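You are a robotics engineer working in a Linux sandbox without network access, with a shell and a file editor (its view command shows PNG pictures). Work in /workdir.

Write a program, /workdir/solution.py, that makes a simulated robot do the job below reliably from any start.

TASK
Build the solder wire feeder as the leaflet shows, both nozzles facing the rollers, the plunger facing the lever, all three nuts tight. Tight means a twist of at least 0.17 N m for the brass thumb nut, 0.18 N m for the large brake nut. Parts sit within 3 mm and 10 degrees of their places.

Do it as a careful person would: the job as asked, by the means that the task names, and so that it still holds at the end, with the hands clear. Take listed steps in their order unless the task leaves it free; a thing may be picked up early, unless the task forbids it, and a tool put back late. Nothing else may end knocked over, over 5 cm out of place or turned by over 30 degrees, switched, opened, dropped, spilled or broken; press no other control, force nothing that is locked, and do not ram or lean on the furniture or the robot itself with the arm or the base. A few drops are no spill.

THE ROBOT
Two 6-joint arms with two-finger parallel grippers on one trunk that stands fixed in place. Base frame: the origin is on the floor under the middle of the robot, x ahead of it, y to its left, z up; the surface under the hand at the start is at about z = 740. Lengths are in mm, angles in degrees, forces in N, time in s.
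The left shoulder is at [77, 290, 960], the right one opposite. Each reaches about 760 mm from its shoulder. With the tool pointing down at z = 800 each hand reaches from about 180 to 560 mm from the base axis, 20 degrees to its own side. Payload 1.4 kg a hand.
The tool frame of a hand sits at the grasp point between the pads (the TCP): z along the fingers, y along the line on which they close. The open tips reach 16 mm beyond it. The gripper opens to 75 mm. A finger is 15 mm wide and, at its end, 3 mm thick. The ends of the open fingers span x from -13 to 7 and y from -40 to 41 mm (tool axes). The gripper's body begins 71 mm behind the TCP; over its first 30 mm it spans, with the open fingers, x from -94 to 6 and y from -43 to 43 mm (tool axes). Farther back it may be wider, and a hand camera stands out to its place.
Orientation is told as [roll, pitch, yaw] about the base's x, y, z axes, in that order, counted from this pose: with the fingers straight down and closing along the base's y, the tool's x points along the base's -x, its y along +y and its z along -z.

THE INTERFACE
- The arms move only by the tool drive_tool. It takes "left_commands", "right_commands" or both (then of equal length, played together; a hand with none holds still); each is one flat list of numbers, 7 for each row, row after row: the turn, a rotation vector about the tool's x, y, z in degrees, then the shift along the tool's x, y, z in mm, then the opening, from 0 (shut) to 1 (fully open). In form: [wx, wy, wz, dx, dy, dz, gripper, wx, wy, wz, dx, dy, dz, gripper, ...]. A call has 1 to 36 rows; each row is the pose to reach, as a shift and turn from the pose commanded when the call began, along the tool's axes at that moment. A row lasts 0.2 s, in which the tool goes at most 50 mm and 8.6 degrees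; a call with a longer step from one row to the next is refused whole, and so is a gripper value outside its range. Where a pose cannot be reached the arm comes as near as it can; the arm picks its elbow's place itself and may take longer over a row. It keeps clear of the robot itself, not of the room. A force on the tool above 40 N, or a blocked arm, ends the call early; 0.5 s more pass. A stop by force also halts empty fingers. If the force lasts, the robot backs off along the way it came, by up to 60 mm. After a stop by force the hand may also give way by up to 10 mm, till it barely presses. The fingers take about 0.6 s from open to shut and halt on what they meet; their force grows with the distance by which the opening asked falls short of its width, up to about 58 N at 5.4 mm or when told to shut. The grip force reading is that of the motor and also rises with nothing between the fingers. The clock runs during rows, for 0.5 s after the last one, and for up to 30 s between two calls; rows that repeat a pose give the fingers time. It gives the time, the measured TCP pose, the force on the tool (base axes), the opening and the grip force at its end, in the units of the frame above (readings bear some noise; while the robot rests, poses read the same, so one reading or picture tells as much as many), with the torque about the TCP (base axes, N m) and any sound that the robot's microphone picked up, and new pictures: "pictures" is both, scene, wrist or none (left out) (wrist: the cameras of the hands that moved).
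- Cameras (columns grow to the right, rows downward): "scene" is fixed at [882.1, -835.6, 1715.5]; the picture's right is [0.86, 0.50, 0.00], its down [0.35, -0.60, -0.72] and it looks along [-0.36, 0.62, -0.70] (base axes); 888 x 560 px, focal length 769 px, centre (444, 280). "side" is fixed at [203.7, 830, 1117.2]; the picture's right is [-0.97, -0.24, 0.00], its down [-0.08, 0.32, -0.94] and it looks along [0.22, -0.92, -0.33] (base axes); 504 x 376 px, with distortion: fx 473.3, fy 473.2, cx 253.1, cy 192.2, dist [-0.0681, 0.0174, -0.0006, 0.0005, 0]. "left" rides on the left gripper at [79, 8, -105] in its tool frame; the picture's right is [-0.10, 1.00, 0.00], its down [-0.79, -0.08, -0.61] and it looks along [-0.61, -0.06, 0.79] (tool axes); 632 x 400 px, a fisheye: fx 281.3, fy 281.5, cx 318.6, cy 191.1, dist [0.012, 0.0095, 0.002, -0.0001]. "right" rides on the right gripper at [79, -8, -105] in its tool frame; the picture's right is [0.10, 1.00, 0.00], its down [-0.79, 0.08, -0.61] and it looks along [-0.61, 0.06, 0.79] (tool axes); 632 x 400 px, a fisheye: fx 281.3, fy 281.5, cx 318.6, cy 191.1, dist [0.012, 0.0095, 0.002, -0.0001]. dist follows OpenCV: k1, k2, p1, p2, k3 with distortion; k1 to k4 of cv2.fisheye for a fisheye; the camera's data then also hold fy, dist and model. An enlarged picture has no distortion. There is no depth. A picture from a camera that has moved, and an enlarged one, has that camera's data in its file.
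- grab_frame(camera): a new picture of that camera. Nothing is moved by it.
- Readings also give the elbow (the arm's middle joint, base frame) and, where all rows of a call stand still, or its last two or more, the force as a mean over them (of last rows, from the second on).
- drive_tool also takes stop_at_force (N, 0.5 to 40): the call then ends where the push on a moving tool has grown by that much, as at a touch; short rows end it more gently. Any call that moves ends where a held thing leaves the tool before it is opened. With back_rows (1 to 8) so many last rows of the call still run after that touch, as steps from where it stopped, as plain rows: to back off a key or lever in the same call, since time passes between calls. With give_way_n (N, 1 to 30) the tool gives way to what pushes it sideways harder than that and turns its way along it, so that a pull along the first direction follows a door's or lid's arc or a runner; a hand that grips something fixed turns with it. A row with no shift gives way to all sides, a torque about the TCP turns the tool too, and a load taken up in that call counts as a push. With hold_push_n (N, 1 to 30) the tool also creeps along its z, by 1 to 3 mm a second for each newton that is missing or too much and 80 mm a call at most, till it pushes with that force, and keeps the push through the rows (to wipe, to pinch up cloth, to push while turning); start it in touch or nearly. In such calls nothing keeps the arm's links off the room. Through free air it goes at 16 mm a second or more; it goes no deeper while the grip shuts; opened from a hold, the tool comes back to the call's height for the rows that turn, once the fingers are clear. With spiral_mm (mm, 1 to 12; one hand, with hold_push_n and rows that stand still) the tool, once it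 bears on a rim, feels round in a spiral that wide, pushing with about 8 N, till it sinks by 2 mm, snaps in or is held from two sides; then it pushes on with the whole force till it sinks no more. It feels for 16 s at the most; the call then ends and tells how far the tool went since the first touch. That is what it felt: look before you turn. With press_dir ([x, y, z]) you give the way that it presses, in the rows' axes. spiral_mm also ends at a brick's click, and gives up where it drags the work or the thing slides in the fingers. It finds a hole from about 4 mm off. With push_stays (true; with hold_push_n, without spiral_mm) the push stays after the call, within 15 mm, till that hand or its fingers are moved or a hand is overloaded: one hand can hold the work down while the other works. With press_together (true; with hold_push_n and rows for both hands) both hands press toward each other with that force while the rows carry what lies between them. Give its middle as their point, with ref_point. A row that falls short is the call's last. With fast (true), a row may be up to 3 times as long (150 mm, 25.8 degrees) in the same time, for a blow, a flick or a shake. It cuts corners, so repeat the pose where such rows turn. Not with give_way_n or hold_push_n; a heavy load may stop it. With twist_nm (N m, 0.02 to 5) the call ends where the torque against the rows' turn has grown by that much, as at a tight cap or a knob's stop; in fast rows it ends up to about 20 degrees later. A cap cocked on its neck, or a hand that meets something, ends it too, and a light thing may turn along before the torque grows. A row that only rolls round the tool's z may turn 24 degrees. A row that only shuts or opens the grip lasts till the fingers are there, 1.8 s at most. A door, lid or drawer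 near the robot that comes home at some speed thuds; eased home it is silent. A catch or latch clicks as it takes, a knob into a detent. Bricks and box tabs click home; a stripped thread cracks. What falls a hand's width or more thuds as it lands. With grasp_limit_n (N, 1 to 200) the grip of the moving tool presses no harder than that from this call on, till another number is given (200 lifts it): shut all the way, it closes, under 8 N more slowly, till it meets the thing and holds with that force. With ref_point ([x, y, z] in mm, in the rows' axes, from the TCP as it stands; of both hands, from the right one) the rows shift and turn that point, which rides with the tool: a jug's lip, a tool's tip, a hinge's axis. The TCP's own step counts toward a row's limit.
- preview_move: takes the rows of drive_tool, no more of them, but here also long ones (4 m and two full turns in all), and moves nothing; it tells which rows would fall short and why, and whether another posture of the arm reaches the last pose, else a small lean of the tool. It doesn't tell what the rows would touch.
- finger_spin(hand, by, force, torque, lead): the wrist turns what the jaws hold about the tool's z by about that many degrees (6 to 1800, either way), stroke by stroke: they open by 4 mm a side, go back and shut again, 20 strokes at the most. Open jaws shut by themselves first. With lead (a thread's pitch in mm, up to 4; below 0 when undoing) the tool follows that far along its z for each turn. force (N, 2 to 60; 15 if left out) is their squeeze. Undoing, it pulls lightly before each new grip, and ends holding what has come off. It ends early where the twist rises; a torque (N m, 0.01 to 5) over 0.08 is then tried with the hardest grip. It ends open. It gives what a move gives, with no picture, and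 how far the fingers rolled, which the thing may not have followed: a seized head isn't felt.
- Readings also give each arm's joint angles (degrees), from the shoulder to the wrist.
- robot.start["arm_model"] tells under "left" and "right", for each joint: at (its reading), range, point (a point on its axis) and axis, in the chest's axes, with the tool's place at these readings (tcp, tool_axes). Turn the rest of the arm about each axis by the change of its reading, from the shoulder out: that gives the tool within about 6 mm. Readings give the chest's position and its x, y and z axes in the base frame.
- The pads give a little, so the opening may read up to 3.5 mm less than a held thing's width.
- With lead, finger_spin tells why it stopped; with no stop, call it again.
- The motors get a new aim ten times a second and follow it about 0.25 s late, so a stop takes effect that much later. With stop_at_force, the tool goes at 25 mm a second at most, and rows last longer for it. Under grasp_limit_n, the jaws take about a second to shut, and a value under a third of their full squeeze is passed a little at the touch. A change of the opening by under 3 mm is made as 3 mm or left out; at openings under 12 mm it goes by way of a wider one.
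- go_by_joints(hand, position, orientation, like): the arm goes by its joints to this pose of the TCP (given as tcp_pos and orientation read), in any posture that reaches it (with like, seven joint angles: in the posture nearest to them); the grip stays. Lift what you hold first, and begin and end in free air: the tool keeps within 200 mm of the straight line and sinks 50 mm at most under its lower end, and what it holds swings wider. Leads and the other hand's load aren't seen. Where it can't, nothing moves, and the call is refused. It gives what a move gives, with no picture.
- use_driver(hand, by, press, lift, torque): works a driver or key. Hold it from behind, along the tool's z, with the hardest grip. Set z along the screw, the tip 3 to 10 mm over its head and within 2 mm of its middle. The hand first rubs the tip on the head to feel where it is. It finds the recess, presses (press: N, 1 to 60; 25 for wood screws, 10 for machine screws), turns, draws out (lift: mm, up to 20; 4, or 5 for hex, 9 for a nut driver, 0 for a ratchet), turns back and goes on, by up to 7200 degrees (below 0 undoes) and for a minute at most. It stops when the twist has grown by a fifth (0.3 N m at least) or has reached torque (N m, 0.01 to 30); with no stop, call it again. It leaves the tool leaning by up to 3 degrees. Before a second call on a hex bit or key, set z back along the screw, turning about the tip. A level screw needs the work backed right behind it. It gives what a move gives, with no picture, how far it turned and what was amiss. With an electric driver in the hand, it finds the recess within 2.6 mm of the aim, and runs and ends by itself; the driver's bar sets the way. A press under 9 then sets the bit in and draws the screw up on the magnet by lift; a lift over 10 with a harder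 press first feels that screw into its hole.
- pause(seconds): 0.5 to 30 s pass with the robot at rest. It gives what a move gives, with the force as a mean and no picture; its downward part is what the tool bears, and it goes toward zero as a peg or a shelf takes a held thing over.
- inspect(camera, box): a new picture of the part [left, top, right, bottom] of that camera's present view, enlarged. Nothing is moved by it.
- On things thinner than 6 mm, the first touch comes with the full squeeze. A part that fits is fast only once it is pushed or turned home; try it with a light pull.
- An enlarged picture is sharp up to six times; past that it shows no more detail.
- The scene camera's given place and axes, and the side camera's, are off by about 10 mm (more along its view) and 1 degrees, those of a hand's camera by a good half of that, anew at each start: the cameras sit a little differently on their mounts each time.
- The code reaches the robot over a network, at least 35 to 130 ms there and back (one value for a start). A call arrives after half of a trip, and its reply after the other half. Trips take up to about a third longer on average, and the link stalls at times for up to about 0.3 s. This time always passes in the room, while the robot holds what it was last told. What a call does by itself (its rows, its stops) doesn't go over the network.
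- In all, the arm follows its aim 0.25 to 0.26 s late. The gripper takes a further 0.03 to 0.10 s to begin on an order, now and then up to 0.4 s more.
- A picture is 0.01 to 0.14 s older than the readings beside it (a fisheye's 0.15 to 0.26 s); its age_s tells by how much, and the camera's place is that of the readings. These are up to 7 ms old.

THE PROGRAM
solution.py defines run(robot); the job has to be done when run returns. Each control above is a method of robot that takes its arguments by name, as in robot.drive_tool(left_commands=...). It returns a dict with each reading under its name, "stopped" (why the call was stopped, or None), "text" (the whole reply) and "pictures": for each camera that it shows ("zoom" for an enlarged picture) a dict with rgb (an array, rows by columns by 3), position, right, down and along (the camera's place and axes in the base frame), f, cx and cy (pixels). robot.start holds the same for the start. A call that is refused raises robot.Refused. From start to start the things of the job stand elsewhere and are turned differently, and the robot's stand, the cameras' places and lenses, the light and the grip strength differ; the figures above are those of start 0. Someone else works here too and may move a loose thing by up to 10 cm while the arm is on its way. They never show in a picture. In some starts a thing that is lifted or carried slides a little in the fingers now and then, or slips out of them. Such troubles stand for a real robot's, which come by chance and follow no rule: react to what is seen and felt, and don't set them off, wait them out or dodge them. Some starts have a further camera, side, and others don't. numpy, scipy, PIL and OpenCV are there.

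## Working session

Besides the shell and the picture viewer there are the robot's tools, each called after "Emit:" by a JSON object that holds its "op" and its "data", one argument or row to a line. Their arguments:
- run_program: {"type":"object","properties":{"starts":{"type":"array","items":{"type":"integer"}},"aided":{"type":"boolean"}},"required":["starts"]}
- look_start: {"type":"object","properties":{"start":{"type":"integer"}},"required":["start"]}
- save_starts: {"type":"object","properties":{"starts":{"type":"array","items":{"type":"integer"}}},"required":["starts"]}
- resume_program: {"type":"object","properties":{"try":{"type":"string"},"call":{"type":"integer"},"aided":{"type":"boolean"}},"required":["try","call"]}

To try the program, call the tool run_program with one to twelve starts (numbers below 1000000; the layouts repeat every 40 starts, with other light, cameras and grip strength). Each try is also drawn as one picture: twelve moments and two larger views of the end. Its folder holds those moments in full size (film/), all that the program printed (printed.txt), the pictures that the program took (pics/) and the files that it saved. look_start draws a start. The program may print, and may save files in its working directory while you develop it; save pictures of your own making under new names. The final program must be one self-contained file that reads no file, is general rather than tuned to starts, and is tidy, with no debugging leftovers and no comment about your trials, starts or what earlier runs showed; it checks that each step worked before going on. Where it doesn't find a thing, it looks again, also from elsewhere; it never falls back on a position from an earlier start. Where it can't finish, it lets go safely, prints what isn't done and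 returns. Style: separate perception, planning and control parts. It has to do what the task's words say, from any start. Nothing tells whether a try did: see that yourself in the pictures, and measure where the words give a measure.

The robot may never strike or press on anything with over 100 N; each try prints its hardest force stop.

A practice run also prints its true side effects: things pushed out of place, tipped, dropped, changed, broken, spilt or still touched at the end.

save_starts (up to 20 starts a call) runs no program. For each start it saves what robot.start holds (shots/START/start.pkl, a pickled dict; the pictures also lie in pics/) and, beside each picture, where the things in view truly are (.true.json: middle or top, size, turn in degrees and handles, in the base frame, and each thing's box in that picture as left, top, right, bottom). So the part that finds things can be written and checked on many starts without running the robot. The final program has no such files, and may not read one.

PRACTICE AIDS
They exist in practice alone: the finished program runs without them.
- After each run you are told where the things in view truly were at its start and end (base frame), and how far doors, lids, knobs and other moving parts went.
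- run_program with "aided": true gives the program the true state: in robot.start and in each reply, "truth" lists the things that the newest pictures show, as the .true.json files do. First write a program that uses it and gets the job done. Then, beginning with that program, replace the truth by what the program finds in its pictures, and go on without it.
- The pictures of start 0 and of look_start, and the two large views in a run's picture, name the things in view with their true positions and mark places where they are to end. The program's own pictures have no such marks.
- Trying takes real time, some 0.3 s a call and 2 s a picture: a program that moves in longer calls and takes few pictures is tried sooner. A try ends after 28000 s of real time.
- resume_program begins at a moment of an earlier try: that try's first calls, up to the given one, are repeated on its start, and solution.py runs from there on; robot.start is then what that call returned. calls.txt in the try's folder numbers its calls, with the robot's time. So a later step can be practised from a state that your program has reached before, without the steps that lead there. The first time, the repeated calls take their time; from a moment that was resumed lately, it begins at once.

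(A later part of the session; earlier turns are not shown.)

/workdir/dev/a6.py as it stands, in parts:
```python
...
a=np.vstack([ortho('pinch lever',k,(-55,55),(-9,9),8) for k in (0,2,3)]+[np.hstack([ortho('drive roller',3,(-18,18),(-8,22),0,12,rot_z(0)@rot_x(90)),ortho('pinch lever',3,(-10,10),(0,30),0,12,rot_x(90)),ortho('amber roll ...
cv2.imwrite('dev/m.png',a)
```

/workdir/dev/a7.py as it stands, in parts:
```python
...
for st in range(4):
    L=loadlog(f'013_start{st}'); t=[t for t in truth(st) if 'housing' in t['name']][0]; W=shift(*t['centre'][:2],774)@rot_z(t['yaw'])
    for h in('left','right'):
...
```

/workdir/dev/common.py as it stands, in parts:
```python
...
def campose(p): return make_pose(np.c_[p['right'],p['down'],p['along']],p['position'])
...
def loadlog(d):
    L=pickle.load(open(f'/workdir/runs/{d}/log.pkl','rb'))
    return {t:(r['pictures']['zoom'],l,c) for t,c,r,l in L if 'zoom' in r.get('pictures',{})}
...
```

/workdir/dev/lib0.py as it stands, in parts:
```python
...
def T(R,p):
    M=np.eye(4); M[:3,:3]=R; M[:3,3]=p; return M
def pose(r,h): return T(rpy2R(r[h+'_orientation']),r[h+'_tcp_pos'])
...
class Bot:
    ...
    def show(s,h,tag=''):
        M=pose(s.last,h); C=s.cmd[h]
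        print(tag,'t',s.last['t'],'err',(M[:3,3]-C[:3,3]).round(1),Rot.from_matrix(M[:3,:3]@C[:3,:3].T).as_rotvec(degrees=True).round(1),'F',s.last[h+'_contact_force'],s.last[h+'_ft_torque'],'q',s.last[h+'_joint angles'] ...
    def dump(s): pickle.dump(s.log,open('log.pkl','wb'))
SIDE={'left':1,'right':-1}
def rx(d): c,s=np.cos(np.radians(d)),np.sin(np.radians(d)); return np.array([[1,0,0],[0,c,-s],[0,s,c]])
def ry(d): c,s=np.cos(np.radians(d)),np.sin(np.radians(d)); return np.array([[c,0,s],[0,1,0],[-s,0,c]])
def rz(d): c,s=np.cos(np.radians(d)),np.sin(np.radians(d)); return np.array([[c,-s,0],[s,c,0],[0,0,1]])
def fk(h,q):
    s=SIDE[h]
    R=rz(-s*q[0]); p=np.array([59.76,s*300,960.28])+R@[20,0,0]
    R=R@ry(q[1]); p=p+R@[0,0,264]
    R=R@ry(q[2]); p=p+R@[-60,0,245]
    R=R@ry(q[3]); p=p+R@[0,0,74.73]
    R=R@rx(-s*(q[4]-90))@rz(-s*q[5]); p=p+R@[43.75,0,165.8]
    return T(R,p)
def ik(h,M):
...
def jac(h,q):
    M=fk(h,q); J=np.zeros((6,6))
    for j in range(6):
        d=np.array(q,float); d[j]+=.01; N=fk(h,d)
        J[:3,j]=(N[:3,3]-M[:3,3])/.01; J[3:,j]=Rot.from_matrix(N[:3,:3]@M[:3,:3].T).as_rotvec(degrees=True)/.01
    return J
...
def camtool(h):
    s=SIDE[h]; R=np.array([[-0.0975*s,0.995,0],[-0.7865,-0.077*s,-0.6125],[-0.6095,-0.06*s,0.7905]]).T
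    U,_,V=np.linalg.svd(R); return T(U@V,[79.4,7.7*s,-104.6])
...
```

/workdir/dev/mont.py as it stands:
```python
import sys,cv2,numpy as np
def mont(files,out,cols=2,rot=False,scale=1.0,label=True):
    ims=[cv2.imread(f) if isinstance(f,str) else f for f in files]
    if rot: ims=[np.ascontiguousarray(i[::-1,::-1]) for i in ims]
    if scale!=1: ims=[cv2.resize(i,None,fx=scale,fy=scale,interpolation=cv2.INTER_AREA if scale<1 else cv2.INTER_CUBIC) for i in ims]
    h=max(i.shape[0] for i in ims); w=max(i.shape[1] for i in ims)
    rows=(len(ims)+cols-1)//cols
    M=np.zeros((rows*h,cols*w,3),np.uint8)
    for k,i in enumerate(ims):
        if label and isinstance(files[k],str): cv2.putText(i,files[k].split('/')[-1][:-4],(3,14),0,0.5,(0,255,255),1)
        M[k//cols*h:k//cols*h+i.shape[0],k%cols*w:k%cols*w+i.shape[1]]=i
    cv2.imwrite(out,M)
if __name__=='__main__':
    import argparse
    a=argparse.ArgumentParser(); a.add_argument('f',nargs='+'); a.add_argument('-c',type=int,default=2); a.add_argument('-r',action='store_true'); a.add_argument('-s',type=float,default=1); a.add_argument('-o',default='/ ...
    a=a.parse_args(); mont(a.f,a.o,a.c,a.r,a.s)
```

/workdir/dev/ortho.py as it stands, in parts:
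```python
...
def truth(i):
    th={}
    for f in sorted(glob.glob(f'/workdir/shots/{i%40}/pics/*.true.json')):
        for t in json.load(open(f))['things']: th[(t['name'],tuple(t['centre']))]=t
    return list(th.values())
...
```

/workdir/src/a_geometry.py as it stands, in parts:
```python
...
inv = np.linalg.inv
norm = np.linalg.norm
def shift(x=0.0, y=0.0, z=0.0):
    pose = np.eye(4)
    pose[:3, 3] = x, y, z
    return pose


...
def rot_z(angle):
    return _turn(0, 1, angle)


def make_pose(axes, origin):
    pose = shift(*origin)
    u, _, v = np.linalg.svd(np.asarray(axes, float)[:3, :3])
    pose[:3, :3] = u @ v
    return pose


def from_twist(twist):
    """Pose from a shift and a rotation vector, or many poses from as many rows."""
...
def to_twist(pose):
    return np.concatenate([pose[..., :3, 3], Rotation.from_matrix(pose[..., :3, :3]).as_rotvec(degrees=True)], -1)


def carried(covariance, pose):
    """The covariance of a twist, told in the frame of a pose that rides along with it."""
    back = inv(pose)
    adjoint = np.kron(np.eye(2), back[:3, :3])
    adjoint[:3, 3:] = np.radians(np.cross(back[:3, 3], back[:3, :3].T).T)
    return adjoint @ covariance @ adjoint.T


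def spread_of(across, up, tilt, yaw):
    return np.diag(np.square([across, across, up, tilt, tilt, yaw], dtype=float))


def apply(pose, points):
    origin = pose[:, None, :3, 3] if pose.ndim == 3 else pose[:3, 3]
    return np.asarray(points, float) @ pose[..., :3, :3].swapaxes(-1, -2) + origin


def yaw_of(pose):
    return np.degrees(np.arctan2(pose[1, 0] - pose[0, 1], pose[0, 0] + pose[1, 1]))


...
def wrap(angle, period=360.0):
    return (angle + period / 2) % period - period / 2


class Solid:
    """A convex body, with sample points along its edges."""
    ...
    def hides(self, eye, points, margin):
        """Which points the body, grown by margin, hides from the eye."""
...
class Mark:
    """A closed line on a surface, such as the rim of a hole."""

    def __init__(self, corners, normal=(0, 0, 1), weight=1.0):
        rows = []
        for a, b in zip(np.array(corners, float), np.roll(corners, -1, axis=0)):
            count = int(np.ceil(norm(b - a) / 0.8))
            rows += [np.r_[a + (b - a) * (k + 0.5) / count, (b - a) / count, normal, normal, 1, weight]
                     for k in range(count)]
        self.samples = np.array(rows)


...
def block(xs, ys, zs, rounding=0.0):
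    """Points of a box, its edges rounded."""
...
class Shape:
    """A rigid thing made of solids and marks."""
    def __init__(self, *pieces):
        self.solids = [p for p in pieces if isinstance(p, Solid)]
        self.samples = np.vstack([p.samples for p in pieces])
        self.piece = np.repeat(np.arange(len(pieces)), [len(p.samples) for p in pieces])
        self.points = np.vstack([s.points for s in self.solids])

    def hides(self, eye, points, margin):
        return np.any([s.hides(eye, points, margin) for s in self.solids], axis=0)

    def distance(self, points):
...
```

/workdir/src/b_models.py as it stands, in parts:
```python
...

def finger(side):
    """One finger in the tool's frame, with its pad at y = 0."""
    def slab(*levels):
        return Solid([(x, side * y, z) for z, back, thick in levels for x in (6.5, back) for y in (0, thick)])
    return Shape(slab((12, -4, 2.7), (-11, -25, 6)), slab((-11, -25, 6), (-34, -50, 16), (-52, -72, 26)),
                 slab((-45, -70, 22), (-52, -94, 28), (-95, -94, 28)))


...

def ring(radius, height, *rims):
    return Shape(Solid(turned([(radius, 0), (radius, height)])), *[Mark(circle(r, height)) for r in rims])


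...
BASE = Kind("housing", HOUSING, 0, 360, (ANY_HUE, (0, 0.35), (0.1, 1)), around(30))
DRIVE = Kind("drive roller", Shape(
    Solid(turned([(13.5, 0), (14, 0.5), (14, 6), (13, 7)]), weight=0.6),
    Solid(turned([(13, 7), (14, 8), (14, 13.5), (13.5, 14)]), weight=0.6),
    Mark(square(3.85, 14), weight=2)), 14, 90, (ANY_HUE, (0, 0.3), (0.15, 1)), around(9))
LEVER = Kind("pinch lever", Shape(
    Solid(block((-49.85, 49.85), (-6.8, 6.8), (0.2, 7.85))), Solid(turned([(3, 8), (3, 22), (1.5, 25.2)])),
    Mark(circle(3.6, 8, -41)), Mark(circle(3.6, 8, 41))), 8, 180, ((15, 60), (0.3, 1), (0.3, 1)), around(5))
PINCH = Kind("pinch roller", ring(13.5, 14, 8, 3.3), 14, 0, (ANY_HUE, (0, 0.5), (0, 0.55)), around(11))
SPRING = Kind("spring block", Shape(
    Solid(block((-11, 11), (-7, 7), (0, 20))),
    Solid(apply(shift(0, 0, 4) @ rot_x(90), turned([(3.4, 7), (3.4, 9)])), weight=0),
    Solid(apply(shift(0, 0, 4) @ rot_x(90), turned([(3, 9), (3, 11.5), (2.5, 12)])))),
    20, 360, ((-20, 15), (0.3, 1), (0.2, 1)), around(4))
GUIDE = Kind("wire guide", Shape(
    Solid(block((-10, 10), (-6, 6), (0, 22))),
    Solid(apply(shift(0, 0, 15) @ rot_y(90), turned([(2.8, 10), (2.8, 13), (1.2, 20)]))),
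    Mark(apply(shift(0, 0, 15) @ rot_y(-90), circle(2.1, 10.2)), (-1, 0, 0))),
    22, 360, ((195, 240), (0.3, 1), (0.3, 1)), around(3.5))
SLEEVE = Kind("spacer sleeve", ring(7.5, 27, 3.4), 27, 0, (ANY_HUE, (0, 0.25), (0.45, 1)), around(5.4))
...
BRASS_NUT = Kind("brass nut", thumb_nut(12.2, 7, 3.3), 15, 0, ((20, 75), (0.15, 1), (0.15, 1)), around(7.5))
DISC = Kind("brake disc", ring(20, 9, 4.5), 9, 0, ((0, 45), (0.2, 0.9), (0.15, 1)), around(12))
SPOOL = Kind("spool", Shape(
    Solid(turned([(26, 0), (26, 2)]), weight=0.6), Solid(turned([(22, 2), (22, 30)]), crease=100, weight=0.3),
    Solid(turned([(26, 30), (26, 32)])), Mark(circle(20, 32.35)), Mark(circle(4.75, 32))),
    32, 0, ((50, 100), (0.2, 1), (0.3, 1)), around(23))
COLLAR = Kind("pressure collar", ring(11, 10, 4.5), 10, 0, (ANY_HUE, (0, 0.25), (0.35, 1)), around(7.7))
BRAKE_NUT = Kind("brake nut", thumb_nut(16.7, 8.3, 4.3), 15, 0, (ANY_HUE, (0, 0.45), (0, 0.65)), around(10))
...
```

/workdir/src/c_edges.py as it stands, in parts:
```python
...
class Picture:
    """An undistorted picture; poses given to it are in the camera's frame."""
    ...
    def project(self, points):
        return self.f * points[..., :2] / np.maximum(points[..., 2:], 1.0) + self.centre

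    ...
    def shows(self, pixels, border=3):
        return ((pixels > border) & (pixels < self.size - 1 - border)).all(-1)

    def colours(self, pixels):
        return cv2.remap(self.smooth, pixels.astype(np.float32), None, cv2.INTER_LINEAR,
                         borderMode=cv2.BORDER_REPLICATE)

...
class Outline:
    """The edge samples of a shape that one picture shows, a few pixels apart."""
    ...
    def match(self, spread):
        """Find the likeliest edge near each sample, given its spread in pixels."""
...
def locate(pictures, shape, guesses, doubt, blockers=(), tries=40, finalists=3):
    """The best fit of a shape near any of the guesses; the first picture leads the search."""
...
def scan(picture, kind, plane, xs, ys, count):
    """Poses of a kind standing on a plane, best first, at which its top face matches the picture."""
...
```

```bash
cd /workdir && cat > dev/a8.py <<'EOF'
from common import *
D=pickle.load(open('dev/cal.pkl','rb'))
def grav(h,q):
    # lever arms (m) of link masses about each joint
    def U(q):
        s=lib0.SIDE[h]; R=lib0.ry(q[1]); p1=R@[0,0,264]; R=R@lib0.ry(q[2]); p2=p1+R@[-60,0,245]; R=R@lib0.ry(q[3]); p3=p2+R@[0,0,74.73]; R=R@lib0.rx(-s*(q[4]-90))@lib0.rz(-s*q[5]); p4=p3+R@[0,0,60]
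        return (1.2*p1[2]+.8*p2[2]+.4*p3[2]+.9*p4[2])*9.81/1000
    return np.array([(U(q+np.eye(6)[j]*.01)-U(q))/np.radians(.01) for j in range(6)])
for mode in ('off','off+grav','off+grav+lash','all'):
  print(mode)
  for st in range(4):
    for h in('left','right'):
        V=[v for (s,hh,k),v in D.items() if s==st and hh==h and v['sup']>.7]
        for v in V: v['qq']=lib0.ik(h,v['tool']); v['g']=grav(h,v['qq'])
        def res(x,raw=False):
            W=V[0]['W']@shift(x[12],x[13])@rot_z(x[14]); r=[]
            for v in V:
                q=v['qq']+x[:6]+x[15:21]*v['g']+x[21:27]*np.sign(v['dq'])+x[27:33]*(v['qq']-[30,20,80,60,90,0])/100
                r.append(to_twist(inv(W)@lib0.fk(h,q)@lib0.camtool(h)@from_twist(x[6:12])@v['F']))
            if raw: return np.array(r)
            sg=np.r_[[3]*6,[5]*3,[1]*3,1,1,.5,[.3 if mode!='off' else 1e-5]*6,[.3 if mode in('all','off+grav+lash') else 1e-5]*6,[1 if mode=='all' else 1e-5]*6]
            return np.r_[(np.array(r)/[.4,.4,.4,.1,.1,.1]).ravel(),x/sg]
        x=least_squares(res,np.zeros(33),x_scale='jac').x
        print(st,h[0],len(V),'rms',res(x,1).std(0),'off',x[:6],*(('mount',x[6:12],'\n     grav',x[16:20],'lash',x[21:27]) if mode=='off+grav+lash' else ('scale',x[27:33]) if mode=='all' else ()))
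EOF
python3 dev/a8.py
```

```text
off
0 l 18 rms [0.6  0.69 0.71 0.19 0.13 0.14] off [ 0.81 -0.29  0.92 -0.95  2.04  0.08]
0 r 18 rms [0.56 0.42 0.76 0.21 0.16 0.16] off [-0.16 -0.09  0.6   2.08  2.05  0.77]
1 l 18 rms [0.65 0.53 0.62 0.18 0.15 0.14] off [ 0.07 -0.32  0.78  0.17  0.27 -2.67]
1 r 8 rms [1.09 0.58 0.87 0.18 0.11 0.28] off [-1.06  0.63  0.57  3.17  0.83 -2.75]
2 l 18 rms [0.93 0.38 0.92 0.13 0.14 0.14] off [ 0.41 -0.29  0.71 -1.91  0.36 -0.66]
2 r 18 rms [0.67 0.95 0.66 0.12 0.12 0.14] off [ 0.69 -0.1   0.49  0.04  1.86 -0.4 ]
3 l 17 rms [0.79 0.76 0.89 0.21 0.23 0.14] off [ 0.99 -0.03 -0.22 -3.59  0.04  3.79]
3 r 18 rms [0.76 0.33 0.6  0.14 0.1  0.13] off [ 0.75 -0.91  1.25 -2.33  0.87  1.25]
off+grav
0 l 18 rms [0.45 0.67 0.68 0.19 0.1  0.14] off [ 0.81 -0.68  0.57 -0.67  2.03  0.04]
0 r 18 rms [0.58 0.43 0.64 0.19 0.17 0.16] off [-0.15  0.38  0.86  2.38  2.06  0.77]
1 l 18 rms [0.48 0.57 0.58 0.19 0.09 0.14] off [ 0.07 -0.23  0.65  0.67  0.27 -2.72]
1 r 8 rms [1.05 0.57 0.6  0.1  0.1  0.28] off [-1.1   2.37 -1.35  3.68  0.97 -3.08]
2 l 18 rms [0.95 0.35 0.86 0.11 0.14 0.14] off [ 0.42 -1.08  1.2  -1.89  0.37 -0.72]
2 r 18 rms [0.66 0.95 0.67 0.12 0.11 0.13] off [ 0.68  0.   -0.46  0.11  1.86 -0.42]
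3 l 17 rms [0.77 0.86 0.71 0.17 0.24 0.15] off [ 0.99 -2.44  2.73 -3.71  0.04  3.9 ]
3 r 18 rms [0.74 0.33 0.57 0.15 0.1  0.14] off [ 0.76 -1.46  2.14 -2.33  0.87  1.26]
off+grav+lash
0 l 18 rms [0.39 0.49 0.62 0.16 0.09 0.11] off [ 0.79 -0.25 -0.51 -0.45  2.02  0.04] mount [ 1.65 -0.94 -1.41 -0.06  0.08 -0.13] 
     grav [-0.02 -0.13 -0.34 -0.29] lash [-0.16  0.02  0.02 -0.03 -0.13 -0.09]
0 r 18 rms [0.39 0.33 0.57 0.16 0.13 0.1 ] off [-0.13  0.96 -0.58  2.5   2.05  0.84] mount [ 1.84 -3.89  5.85  0.47 -0.04 -0.12] 
     grav [ 0.04 -0.01 -0.14 -0.57] lash [-0.16 -0.06 -0.01 -0.05 -0.1  -0.  ]
1 l 18 rms [0.33 0.45 0.58 0.17 0.08 0.11] off [ 0.09  0.01 -0.47  0.81  0.26 -2.62] mount [-0.26 -1.78 -4.99 -0.34  0.01  0.39] 
     grav [ 0.01 -0.06 -0.4  -0.55] lash [-0.12  0.05  0.03 -0.05 -0.11 -0.06]
1 r 8 rms [0.6  0.65 0.65 0.11 0.05 0.17] off [-1.12  3.74 -1.47  3.52  0.94 -3.38] mount [ 0.2   2.17 11.17  0.35  0.93  0.19] 
     grav [ 0.13  0.03 -0.44  0.55] lash [-0.26  0.03  0.15  0.15 -0.07 -0.05]
2 l 18 rms [0.62 0.28 0.67 0.1  0.12 0.13] off [ 0.47 -1.01  1.06 -1.8   0.45 -0.71] mount [-1.3   2.88 -6.33 -0.19  0.02  0.25] 
     grav [-0.07  0.13 -0.42 -0.16] lash [-0.16 -0.06  0.03  0.02 -0.14 -0.09]
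2 r 18 rms [0.32 0.35 0.43 0.09 0.11 0.08] off [ 0.7  -0.1  -0.91  0.2   1.84 -0.42] mount [ 0.82  3.9   2.97 -0.11 -0.48 -0.54] 
     grav [-0.03 -0.17 -0.17 -0.26] lash [-0.15 -0.06  0.01 -0.   -0.08 -0.05]
3 l 17 rms [0.51 0.61 0.7  0.14 0.21 0.08] off [ 0.95 -2.19  1.76 -3.61  0.01  3.83] mount [ 1.69 -6.24  6.94  0.31  0.25 -0.53] 
     grav [-0.12  0.21 -0.4  -0.89] lash [-0.13 -0.05 -0.02 -0.07 -0.07 -0.08]
3 r 18 rms [0.25 0.25 0.56 0.12 0.08 0.09] off [ 0.78 -1.09  1.64 -2.25  0.88  1.28] mount [ 0.41 -1.57  5.49 -0.4   0.15  0.24] 
     grav [-0.04  0.12 -0.15 -0.41] lash [-0.13 -0.06 -0.03 -0.02 -0.08 -0.02]
all
0 l 18 rms [0.36 0.45 0.61 0.17 0.09 0.11] off [ 0.8  -0.11  0.19 -0.74  2.02  0.04] scale [-0.04 -0.37 -0.7  -0.29 -0.34  0.02]
0 r 18 rms [0.39 0.28 0.49 0.16 0.13 0.1 ] off [-0.09  0.73 -2.03  2.89  2.06  0.79] scale [-0.29  0.95  1.31  0.92 -0.91  0.02]
1 l 18 rms [0.32 0.42 0.58 0.17 0.08 0.11] off [ 0.08  0.1  -0.7   1.01  0.26 -2.64] scale [ 0.04  0.28 -0.28 -0.48 -0.82  0.02]
1 r 8 rms [0.4  0.46 0.65 0.12 0.05 0.16] off [-0.71  4.5  -0.97  2.96  1.02 -3.46] scale [-1.62 -0.35 -0.51 -0.21  1.49 -0.33]
2 l 18 rms [0.61 0.28 0.57 0.1  0.11 0.13] off [ 0.46  0.43 -0.11 -1.49  0.47 -0.72] scale [ 0.53  2.13 -0.55 -0.8  -0.92  0.36]
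2 r 18 rms [0.27 0.3  0.41 0.09 0.1  0.07] off [ 0.71  0.15 -1.3   0.19  1.84 -0.41] scale [-0.82 -0.3  -0.24 -0.36 -0.33 -0.34]
3 l 17 rms [0.54 0.52 0.69 0.15 0.22 0.08] off [ 0.89 -0.86  2.39 -3.68  0.01  3.78] scale [ 1.17  2.1  -1.55 -1.5  -1.06  0.17]
3 r 18 rms [0.23 0.25 0.56 0.1  0.09 0.09] off [ 0.8  -0.82  1.48 -2.09  0.89  1.3 ] scale [-0.08  0.11 -0.63 -1.02 -0.6  -0.09]
```

```bash
cd /workdir && cat > dev/a9.py <<'EOF'
from common import *
src=open('dev/a8.py').read(); exec(src[:src.index('for mode')])
LASH=np.array([-.15,-.03,0,-.03,-.1,-.06]); FLEX=np.array([0,-.04,0,-.3,-.4,0])
M={}
for st in range(4):
    for h in('left','right'):
        V=[v for (s,hh,k),v in D.items() if s==st and hh==h and v['sup']>.7]
        for v in V: v['qq']=lib0.ik(h,v['tool']); v['qq']=v['qq']+FLEX*grav(h,v['qq'])+LASH*np.sign(v['dq'])
        def res(x):
            W=V[0]['W']@shift(x[12],x[13])@rot_z(x[14])
            r=[to_twist(inv(W)@lib0.fk(h,v['qq']+x[:6])@lib0.camtool(h)@from_twist(x[6:12])@v['F']) for v in V]
            return np.r_[(np.array(r)/[.5,.5,.6,.13,.13,.13]).ravel(),x/np.r_[[.8]*3,[2.3]*3,3,3,6,[.4]*3,1,1,.5]]
        s=least_squares(res,np.zeros(15),x_scale='jac'); C=inv(s.jac.T@s.jac)[6:12,6:12]; M[st,h]=(lib0.camtool(h)@from_twist(s.x[6:12]),C); print(st,h,s.x[:12],np.sqrt(np.diag(C)))
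pickle.dump(M,open('dev/mounts.pkl','wb'))
ims=[]
for (st,h),(m,C) in M.items():
    L=loadlog(f'013_start{st}'); p,l,c=L[h+'_f100']; pic=Picture(p); Z=inv(lib0.pose(l,h))@campose(p); Z=m@make_pose((inv(lib0.camtool(h))@Z),[0,0,0])
    s=-lib0.SIDE[h]; X,Zs=np.meshgrid(np.arange(-40,15,1/6),np.arange(-40,20,1/6))
    im=pic.colours(pic.project(apply(inv(Z),np.dstack([X,X*0+s*l[h+'_opening']/2,Zs]))))[:,:,::-1]; im=(255*(im/255)**.5).astype(np.uint8).copy()
    for k in range(0,360,60): im[k,:,2]=255; im[:,min(k,329),2]=255
    ims.append(im); print([L[f'{h}_f{g}'][1][h+'_opening'] for g in(100,50,15,0)],[L[f'{h}_f{g}'][1][h+'_finger_force'] for g in(100,50,15,0)])
mont(ims,'dev/m.png',4)
EOF
python3 dev/a9.py
```

```text
0 left [ 0.76 -0.57  0.52 -0.65  2.02  0.1   1.76 -0.47 -1.78 -0.04  0.04 -0.06] [0.86 0.47 0.32 0.03 0.24 0.3 ]
0 right [-0.13  0.02 -0.16  2.35  2.04  0.78  1.96 -4.03  5.93  0.51 -0.06 -0.11] [0.85 0.38 0.28 0.04 0.23 0.3 ]
1 left [ 0.06 -0.48  0.44  0.38  0.26 -2.9  -0.64 -0.45 -6.25 -0.28  0.12  0.23] [0.87 0.46 0.35 0.03 0.24 0.3 ]
1 right [-1.05  0.79 -0.29  3.4   0.81 -3.11  0.96  0.13 12.93  0.42  0.62  0.32] [0.87 0.57 0.6  0.08 0.24 0.31]
2 left [ 0.46 -0.67  0.33 -1.64  0.44 -0.81 -1.58  2.65 -6.27 -0.24  0.09  0.18] [0.9  0.63 0.37 0.05 0.24 0.3 ]
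2 right [ 0.71 -0.39  0.16  0.21  1.87 -0.49  0.87  3.32  3.34 -0.14 -0.5  -0.46] [0.84 0.51 0.33 0.05 0.24 0.3 ]
3 left [ 0.94 -0.6  -0.29 -3.35  0.03  4.16  2.44 -5.46  6.01  0.28  0.04 -0.25] [0.85 0.5  0.36 0.04 0.24 0.3 ]
3 right [ 0.77 -0.95  0.6  -2.07  0.88  1.36  0.25 -2.07  5.6  -0.44  0.18  0.18] [0.85 0.42 0.33 0.04 0.24 0.3 ]
[75.1, 38.1, 11.1, 0.0] [0.1, 0.0, 0.0, 44.5]
[75.1, 38.1, 11.1, 0.0] [0.0, 0.1, 0.0, 44.0]
[75.0, 38.1, 11.0, 0.0] [0.1, 0.1, 0.0, 45.1]
[75.0, 38.1, 11.0, 0.0] [0.2, 0.0, 0.1, 45.6]
[75.0, 38.0, 11.1, 0.0] [0.1, 0.0, 0.2, 41.6]
[75.0, 38.0, 11.1, 0.0] [0.1, 0.1, 0.0, 42.0]
[75.0, 38.0, 11.0, 0.0] [0.0, 0.2, 0.0, 40.9]
[75.0, 38.0, 11.0, 0.0] [0.1, 0.1, 0.1, 40.8]
```

View /workdir/dev/m.png

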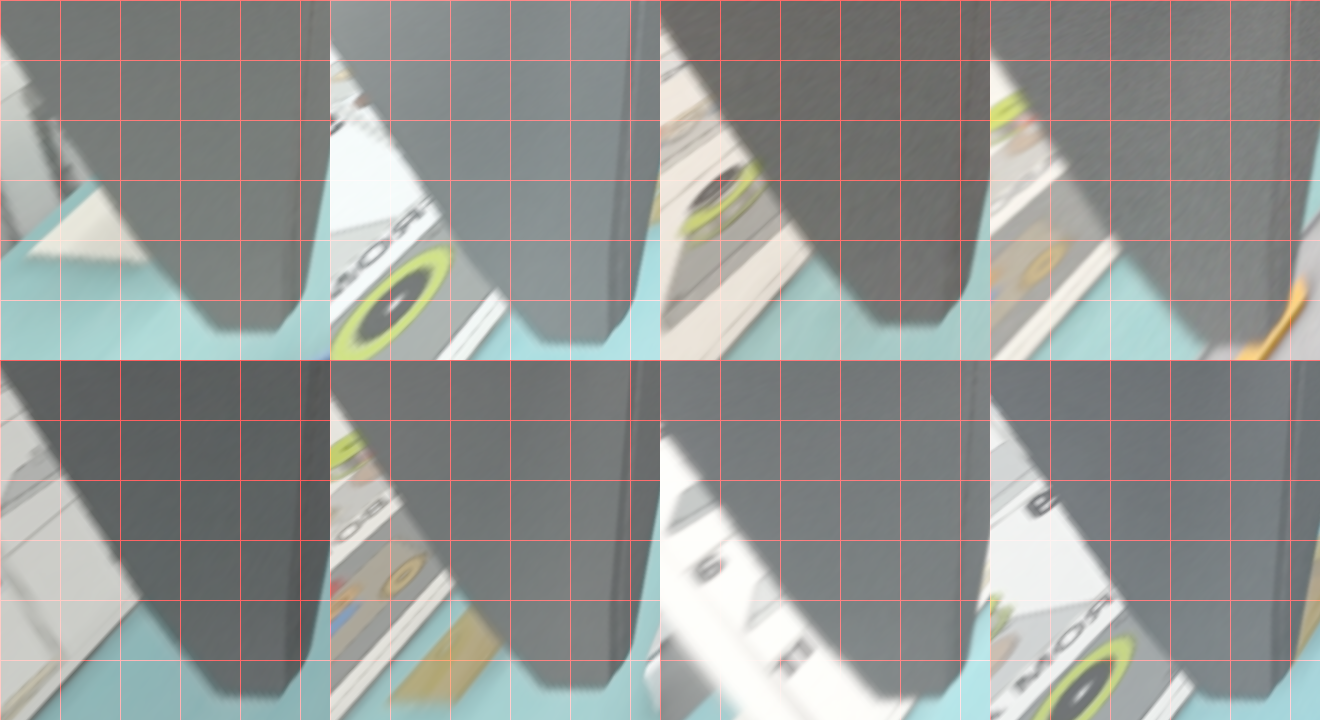

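```bash
cd /workdir && cat > dev/a10.py <<'EOF'
from common import *
M=pickle.load(open('dev/mounts.pkl','rb')); keys=list(M); views=[]
for i,(st,h) in enumerate(keys):
    L=loadlog(f'013_start{st}')
    for g in(100,50,15):
        p,l,c=L[f'{h}_f{g}']; views.append((i,Picture(p),make_pose(inv(lib0.camtool(h))@inv(lib0.pose(l,h))@campose(p),[0,0,0]),l[h+'_opening']))
V0=np.array([(6.5,16,-30),(6.5,6,-5),(6.5,2.7,15.5),(6,0,15.7),(-4,0,15.7),(-17,0,1),(-37,0,-28)],float)
def pts(x,v,side):
    V=V0+x[:21].reshape(7,3); i,pic,Z,o=v; C=M[keys[i]][0]@from_twist(x[21+6*i:27+6*i])@Z
    P=np.vstack([V[k]+(V[k+1]-V[k])*np.linspace(.15,.85,n)[:,None] for k,n in enumerate(NS)]); Q=P+np.repeat(np.diff(V,axis=0),NS,0)*.01
    f=lambda P:pic.project(apply(inv(C),(P+[0,o/2,0])*[1,side,1])); return f(P),f(Q)
NS=[12,12,2,6,10,12]; x=np.zeros(21+48)
for sp in(5,3,2,1.5,1.2,1.2):
    O=[]
    for v in views:
        for side in(1,-1):
            o=Outline.__new__(Outline); o.picture=v[1]; o.pixels,q=pts(x,v,side); o.along=(q-o.pixels)/norm(q-o.pixels,axis=1)[:,None]; o.normal=o.along[:,::-1]*(1,-1); o.match(np.full(len(q),sp)); o.trust*=v[1].shows(o.pixels)
            if v[3]<20 and side==lib0.SIDE[keys[v[0]][1]]: o.trust[26:]=0
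            O.append((v,side,o))
    def res(x,raw=False):
        r=np.array([((o.edge-pts(x,v,s)[0])*o.normal).sum(1)*np.sqrt(o.trust) for v,s,o in O])
        if raw: return r
        r=np.sign(r)*np.sqrt(np.log1p((r/(sp*.4))**2))
        return np.r_[r.ravel(),x[:21]/3,np.concatenate([np.linalg.cholesky(inv(M[k][1]+np.eye(6)*.03**2)).T@x[21+6*i:27+6*i] for i,k in enumerate(keys)])]
    x=least_squares(res,x,x_scale='jac',max_nfev=8).x; print(sp,res(x,1).std())
print(V0+x[:21].reshape(7,3)); print(x[21:].reshape(8,6)); r=res(x,1); print(np.median(r[::2]-r[1::2],0)/2); print(r.std(0))
pickle.dump({k:M[k][0]@from_twist(x[21+6*i:27+6*i]) for i,k in enumerate(keys)},open('dev/mounts2.pkl','wb'))
EOF
time python3 dev/a10.py
```

```text
5 0.581006907662064
3 0.336858746057321
2 0.3319000519050514
1.5 0.31315197233632636
1.2 0.3085936504399135
1.2 0.3091426551877564
[[  7.03  15.18 -30.29]
 [  6.73   7.59 -11.59]
 [  6.57   2.64  16.67]
 [  5.76   0.1   16.09]
 [ -4.33   0.01  15.83]
 [-17.13   0.01   1.66]
 [-40.76   1.63 -24.52]]
[[-0.04 -0.31  0.11  0.    0.05 -0.15]
 [ 1.39  0.05 -0.82 -0.1  -0.42  0.54]
 [ 0.69 -0.58  0.41  0.02 -0.12 -0.05]
 [ 1.78 -0.24  0.31 -0.06 -0.43  0.57]
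 [-0.46  0.32  0.34  0.02  0.2  -0.65]
 [ 0.28 -0.85  0.08 -0.01 -0.12  0.23]
 [ 1.17  1.34 -0.53  0.03 -0.39  0.6 ]
 [ 0.67  0.17  0.46  0.02 -0.17  0.35]]
[-0.01  0.05  0.04 -0.03  0.02  0.03  0.05 -0.01  0.01  0.04  0.02  0.05 -0.   -0.03 -0.01  0.   -0.01 -0.01 -0.01 -0.02 -0.04 -0.03 -0.03 -0.04 -0.07 -0.03  0.06  0.01 -0.    0.01 -0.01  0.04  0.01
  0.02  0.04  0.01 -0.01  0.01 -0.04 -0.02 -0.02  0.03  0.01 -0.01 -0.02 -0.05 -0.04  0.01  0.01  0.05  0.04 -0.01  0.02  0.03]
[0.23 0.27 0.22 0.23 0.23 0.22 0.2  0.19 0.19 0.19 0.19 0.19 0.25 0.23 0.23 0.22 0.25 0.24 0.24 0.25 0.3  0.31 0.26 0.28 0.62 0.62 0.36 0.35 0.23 0.44 0.44 0.5  0.27 0.23 0.25 0.32 0.36 0.32 0.31
 0.37 0.26 0.39 0.26 0.41 0.25 0.24 0.22 0.23 0.22 0.24 0.35 0.45 0.27 0.26]
real	0m20.307s
user	0m24.390s
sys	0m0.284s
```

```bash
cd /workdir && cat > dev/a11.py <<'EOF'
from common import *
D=pickle.load(open('dev/cal.pkl','rb'))
for st in range(4):
    for h in('left','right'):
        V=[v for (s,hh,k),v in D.items() if s==st and hh==h]; e=np.array([v['cmd']-lib0.ik(h,v['tool']) for v in V]); d=np.array([v['dq'] for v in V])
        up=np.where(d>2,e,np.nan); dn=np.where(d<-2,e,np.nan)
        print(st,h[0],'up',np.nanmean(up,0),'dn',np.nanmean(dn,0),'sd',np.nanstd(np.vstack([up-np.nanmean(up,0),dn-np.nanmean(dn,0)]),0))
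print(np.std([v['q']-lib0.ik(k[1],v['tool']) for k,v in D.items()],0),np.mean([v['q']-lib0.ik(k[1],v['tool']) for k,v in D.items()],0))
for st in range(2): print(np.std([to_twist(v['mount']) for k,v in D.items() if k[:2]==(st,'left')],0))
s=pickle.load(open('shots/1/start.pkl','rb')); print({k:v for k,v in s['pictures']['left'].items() if k!='rgb'}); print(s.keys())
L=pickle.load(open('runs/013_start0/log.pkl','rb')); print(L[0][2]['text'])
EOF
python3 dev/a11.py
```

```text
0 l up [0.05 0.14 0.09 0.47 0.5  0.6 ] dn [-0.15 -0.33 -0.12 -0.45 -0.52 -0.55] sd [0.1  0.17 0.28 0.24 0.15 0.16]
0 r up [0.14 0.25 0.   0.43 0.55 0.56] dn [-0.09 -0.25 -0.16 -0.44 -0.52 -0.51] sd [0.09 0.15 0.24 0.3  0.11 0.16]
1 l up [-0.    0.24  0.05  0.39  0.44  0.53] dn [-0.05 -0.19 -0.12 -0.4  -0.48 -0.5 ] sd [0.11 0.11 0.16 0.17 0.1  0.14]
1 r up [0.1  0.14 0.11 0.25 0.47 0.37] dn [-0.12 -0.29  0.06 -0.54 -0.69 -0.5 ] sd [0.1  0.13 0.3  0.2  0.14 0.11]
2 l up [0.04 0.36 0.01 0.53 0.54 0.48] dn [-0.03 -0.28 -0.43 -0.46 -0.5  -0.43] sd [0.05 0.14 0.28 0.26 0.11 0.11]
2 r up [0.05 0.26 0.14 0.54 0.54 0.54] dn [-0.1  -0.32 -0.24 -0.42 -0.53 -0.57] sd [0.04 0.17 0.32 0.23 0.15 0.11]
3 l up [ 0.11  0.18 -0.07  0.44  0.56  0.65] dn [-0.04 -0.21 -0.15 -0.52 -0.49 -0.63] sd [0.09 0.18 0.33 0.22 0.12 0.11]
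3 r up [ 0.01  0.35 -0.02  0.5   0.51  0.4 ] dn [-0.07 -0.15 -0.25 -0.56 -0.52 -0.53] sd [0.07 0.24 0.4  0.26 0.13 0.1 ]
[0.04 0.06 0.1  0.07 0.04 0.05] [ 0.02 -0.   -0.02  0.02  0.    0.02]
[0.51 0.54 0.18 0.04 0.03 0.03]
[0.48 0.25 0.22 0.06 0.05 0.03]
{'position': array([ 156.1,  495.1, 1117.5]), 'right': array([0.09, 1.  , 0.01]), 'down': array([ 0.79, -0.07,  0.61]), 'along': array([ 0.61, -0.05, -0.79]), 'f': 281.3, 'cx': 318.6, 'cy': 191.1, 'fy': 281.5, 'dist': array([ 0.01,  0.01,  0.  , -0.  ]), 'model': 'fisheye', 'age_s': 0.231}
dict_keys(['stopped', 'text', 't', 'left_tcp_pos', 'left_orientation', 'left_contact_force', 'left_ft_torque', 'left_opening', 'left_finger_force', 'left_joint angles', 'left_elbow', 'right_tcp_pos', 'right_orientation', 'right_contact_force', 'right_ft_torque', 'right_opening', 'right_finger_force', 'right_joint angles', 'right_elbow', 'chest position', 'chest axes', 'pictures', 'arm_model'])
t: 1.8
left_tcp_pos: [288.9, 300.4, 1029.9]
left_orientation: [0.4, -14.1, 1.4]
left_contact_force: [2.1, 0.5, 2.1]
left_ft_torque: [-0.05, 0.03, 0.01]
left_opening: 75.1
left_finger_force: 0.0
left_joint angles: [0.2, -11.6, 0.0, 102.8, 74.8, 90.8, 1.6]
left_elbow: [27.0, 300.1, 1219.1]
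right_tcp_pos: [303.3, -139.4, 969.8]
right_orientation: [0.7, -0.2, 0.6]
right_contact_force: [-0.6, 0.4, 0.0]
right_ft_torque: [-0.01, -0.02, -0.01]
right_opening: 75.1
right_finger_force: 0.1
right_joint angles: [29.0, 12.0, 0.0, 93.6, 73.9, 89.5, 28.4]
right_elbow: [126.0, -263.9, 1217.8]
left joints allow a turn about the tool's z of: [120.0, -130.0]
chest position: [-0.1, -0.0, 959.9]
chest axes: [[1.0, 0.0, 0.0], [0.0, 1.0, 0.0], [0.0, 0.0, 1.0]]
```

```bash
cd /workdir && cat > dev/a11.py <<'EOF'
from common import *
D=pickle.load(open('dev/cal.pkl','rb'))
for st in range(4):
    for h in('left','right'):
        V=[v for (s,hh,k),v in D.items() if s==st and hh==h]
        A=np.vstack([np.c_[v['tool'][:3,:3],np.eye(3)] for v in V]); b=np.concatenate([(v['tool']@v['mount'])[:3,3]-v['tool'][:3,3] for v in V])
        x=np.linalg.lstsq(A,b)[0]; d=np.array([lib0.fk(h,v['q'])[:3,3]-v['tool'][:3,3] for v in V]); print(st,h[0],x,(b-A@x).std().round(2),'fk-tcp',d.mean(0),d.std(0))
EOF
python3 dev/a11.py
```

```text
0 l [  79.25    7.83 -104.89   -0.9    -0.03   -0.63] 0.12 fk-tcp [-0.09 -0.11  0.2 ] [0.21 0.28 0.23]
0 r [  79.3    -7.83 -104.76   -0.14    0.95    0.39] 0.17 fk-tcp [-0.08  0.23  0.1 ] [0.24 0.24 0.27]
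1 l [  79.26    7.77 -104.77    0.32    0.49   -0.31] 0.16 fk-tcp [-0.15 -0.04  0.19] [0.16 0.24 0.19]
1 r [  79.26   -7.76 -104.78    0.54   -0.19    0.25] 0.13 fk-tcp [-0.12  0.26  0.14] [0.27 0.29 0.3 ]
2 l [  79.28    7.69 -104.62   -0.2    -0.59   -0.31] 0.14 fk-tcp [-0.02 -0.15  0.15] [0.25 0.28 0.28]
2 r [  79.11   -7.68 -104.84   -0.62    0.      0.05] 0.16 fk-tcp [-0.06  0.17  0.02] [0.26 0.17 0.31]
3 l [  79.18    7.67 -104.94    0.06    0.67   -0.59] 0.19 fk-tcp [-0.16 -0.09  0.01] [0.2  0.25 0.29]
3 r [  79.29   -7.66 -104.75    0.63    0.03    0.27] 0.17 fk-tcp [-0.13  0.21 -0.02] [0.29 0.26 0.29]
```

```bash
cd /workdir && python3 - <<'EOF'
s=open('src/a_geometry.py').read()
s=s.replace('''    pose = np.eye(4)
    c, s = np.cos(np.radians(angle)), np.sin(np.radians(angle))
    pose[i, i], pose[i, j], pose[j, i], pose[j, j] = c, -s, s, c
''','''    pose = np.tile(np.eye(4), np.shape(angle) + (1, 1))
    c, s = np.cos(np.radians(angle)), np.sin(np.radians(angle))
    pose[..., i, i], pose[..., i, j], pose[..., j, i], pose[..., j, j] = c, -s, s, c
''').replace('''    """A closed line on a surface, such as the rim of a hole."""

    def __init__(self, corners, normal=(0, 0, 1), weight=1.0):
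        rows = []
        for a, b in zip(np.array(corners, float), np.roll(corners, -1, axis=0)):
''','''    """A line on a surface, such as the rim of a hole."""

    def __init__(self, corners, normal=(0, 0, 1), weight=1.0, closed=True):
        corners, rows = np.array([*corners, *corners[:closed]], float), []
        for a, b in zip(corners, corners[1:]):
''').replace('''        self.points = np.vstack([s.points for s in self.solids])
''','''        self.points = np.vstack([s.points for s in self.solids] or [self.samples[:, :3]])
''').replace('''        return np.any([s.hides(eye, points, margin) for s in self.solids], axis=0)
''','''        return np.any([np.zeros(len(points))] + [s.hides(eye, points, margin) for s in self.solids], axis=0)
''')
open('src/a_geometry.py','w').write(s)
s=open('src/b_models.py').read()
a=s.index('def finger(side)'); b=s.index('def ring(')
s=s[:a]+s[b:]+'''
# The hand in the tool's frame. A finger's sections: z, x of its back edge, thickness.
FINGER_SECTIONS = ((16, -4.2, 2.8), (1.7, -17.1, 5.3), (-11.6, -29.1, 7.6), (-30.3, -47, 15.2), (-48, -72, 23),
                   (-54, -94, 26), (-80, -94, 28))
FINGERS = {side: Shape(*[Solid([(x, side * y, z) for z, back, thick in pair for x in (6.8, back) for y in (0, thick)])
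                         for pair in zip(FINGER_SECTIONS, FINGER_SECTIONS[1:])]) for side in (1, -1)}
PALM = Shape(Solid(block((-94, 6), (-45, 45), (-200, -68))))
CAMERA_BODY = Shape(Solid(block((68, 104), (-24, 24), (-132, -96))))


def finger_outline(opening):
    """The fingers' silhouette as the hand's own camera sees it."""
    line = np.array([(7.03, 15.18, -30.29), (6.73, 7.59, -11.59), (6.57, 2.76, 16.0), (5.76, 0.1, 16.09),
                     (-4.33, 0, 15.83), (-17.13, 0, 1.66), (-40.76, 1.63, -24.52)]) + (0, opening / 2, 0)
    return Shape(*[Mark(line * (1, side, 1), (0.7, 0, -0.7), closed=False) for side in (1, -1)])


def gripper_blockers(tool, opening, margin):
    return [(FINGERS[side], tool @ shift(0, side * opening / 2), margin) for side in FINGERS] + [(PALM, tool, margin)]
'''
open('src/b_models.py','w').write(s)
EOF
cat > dev/a12.py <<'EOF'
from common import *
from ortho import truth
M=pickle.load(open('dev/mounts2.pkl','rb')); D=pickle.load(open('dev/cal.pkl','rb'))
NAMES={'drive roller':DRIVE,'pinch lever':LEVER,'pinch roller':PINCH,'spring block':SPRING,'wire guide':GUIDE,'spacer sleeve':SLEEVE,'brake disc':DISC,'small solder spool':SPOOL,'pressure collar':COLLAR,'brass thumb nut':BRASS_NUT,'large brake nut':BRAKE_NUT}
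ims=[]
for (st,h),m in M.items():
    L=loadlog(f'013_start{st}'); p,l,c=L[h+'_f100']; G=inv(lib0.camtool(h))
    F=locate([Picture(p)],finger_outline(l[h+'_opening']),[G],carried(spread_of(3.5,7,.5,.5),G),(),300)
    print(st,h,'fingers',round(F.support,2),to_twist(m@F.pose),np.sqrt(np.diag(F.covariance)))
    p,l,c=L[h+'_tray']; pic=Picture(p); ims.append(p['rgb'][::-1,::-1,::-1]); t0=time.time(); o=[]
    for n,K in NAMES.items():
        T=[t for t in truth(st) if t['name']==n and t['centre'][1]*lib0.SIDE[h]>0]
        if not T: continue
        P=scan(pic,K,inv(campose(p))@shift(0,0,744),(150,800),(-600,600),6)
        for t in T:
            d=[norm(q[:2,3]-t['centre'][:2]) for q in P]; o.append(f"{K.name[:7]}:{np.argmin(d) if d else '-'}/{len(d)}({min(d+[999]):.0f})")
    print('   ',*o,round(time.time()-t0,1)); o=[]; t0=time.time()
    for k in range(1,9):
        p,l,c=L[f'{h}_h{k:02d}']; W=D[st,h,k]['W']; P=scan(Picture(p),BASE,inv(campose(p))@shift(0,0,774),(200,620),(-280,280),6)
        o.append([i for i,q in enumerate(P) if norm(q[:2,3]-W[:2,3])<50 and abs(wrap(yaw_of(q)-yaw_of(W),180))<12][:1])
    print('    housing',o,round(time.time()-t0,1))
mont(ims,'dev/m.png',4,scale=.6)
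EOF
python3 dev/a12.py
```

```text
0 left fingers 0.98 [ 0.   -0.05 -0.07 -0.05  0.02 -0.06] [0.06 0.08 0.12 0.13 0.15 0.17]
    brake d:0/6(9) spool:0/2(12) pressur:0/6(9) brass n:0/6(11) brass n:1/6(11) brake n:0/6(10) 1.9
    housing [[0], [0], [0], [0], [0], [0], [0], [0]] 5.1
0 right fingers 0.99 [ 0.08  0.01 -0.04  0.12  0.12  0.26] [0.05 0.07 0.1  0.1  0.13 0.15]
    drive r:0/6(20) pinch l:1/6(25) pinch r:1/6(7) spring :4/6(11) wire gu:0/6(18) wire gu:2/6(5) spacer :5/6(6) spacer :0/6(17) 2.9
    housing [[0], [0], [0], [0], [0], [0], [0], [5]] 2.7
1 left fingers 0.99 [-0.05  0.12 -0.03 -0.01 -0.13  0.08] [0.07 0.09 0.12 0.13 0.15 0.18]
    brake d:0/6(6) spool:0/2(8) pressur:0/6(10) brass n:0/6(9) brass n:1/6(13) brake n:0/6(2) 1.4
    housing [[0], [0], [0], [0], [0], [0], [0], [0]] 5.7
1 right fingers 0.98 [ 0.16  0.16 -0.03  0.1   0.13  0.2 ] [0.05 0.09 0.09 0.13 0.13 0.17]
    drive r:2/6(12) pinch l:0/6(28) pinch r:2/6(8) spring :3/6(13) wire gu:3/6(11) wire gu:2/6(12) spacer :5/6(5) spacer :0/6(16) 2.3
    housing [[0], [0], [0], [0], [0], [0], [0], []] 4.3
2 left fingers 0.99 [-0.07 -0.23 -0.04 -0.05 -0.04 -0.06] [0.06 0.09 0.12 0.14 0.15 0.18]
    brake d:0/1(12) spool:0/2(17) pressur:0/6(10) brass n:1/6(16) brass n:0/6(16) brake n:0/6(12) 1.7
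    housing [[0], [0], [0], [0], [0], [0], [0], [0]] 2.6
2 right fingers 1.0 [ 0.06  0.13 -0.07  0.12  0.02  0.23] [0.05 0.09 0.11 0.13 0.13 0.17]
    drive r:0/6(10) pinch l:0/6(8) pinch r:0/6(9) spring :0/6(8) wire gu:0/6(10) wire gu:1/6(11) spacer :0/6(9) spacer :2/6(10) 1.9
    housing [[0], [0], [0], [0], [0], [0], [0], [0]] 2.2
3 left fingers 0.99 [-0.1  -0.1  -0.08  0.02 -0.06  0.07] [0.06 0.08 0.11 0.11 0.14 0.17]
    brake d:0/1(16) spool:0/2(22) pressur:0/6(19) brass n:0/5(24) brass n:1/5(25) brake n:0/6(12) 1.4
    housing [[0], [0], [0], [0], [0], [0], [0], [0]] 3.2
3 right fingers 0.99 [-0.08 -0.01 -0.07 -0.09 -0.   -0.04] [0.05 0.08 0.1  0.11 0.12 0.15]
    drive r:0/6(16) pinch l:0/6(19) pinch r:0/6(15) spring :0/6(16) wire gu:1/6(22) wire gu:0/6(21) spacer :2/6(14) spacer :1/6(12) 2.6
    housing [[0], [0], [0], [0], [0], [0], [0], [0]] 2.4
```

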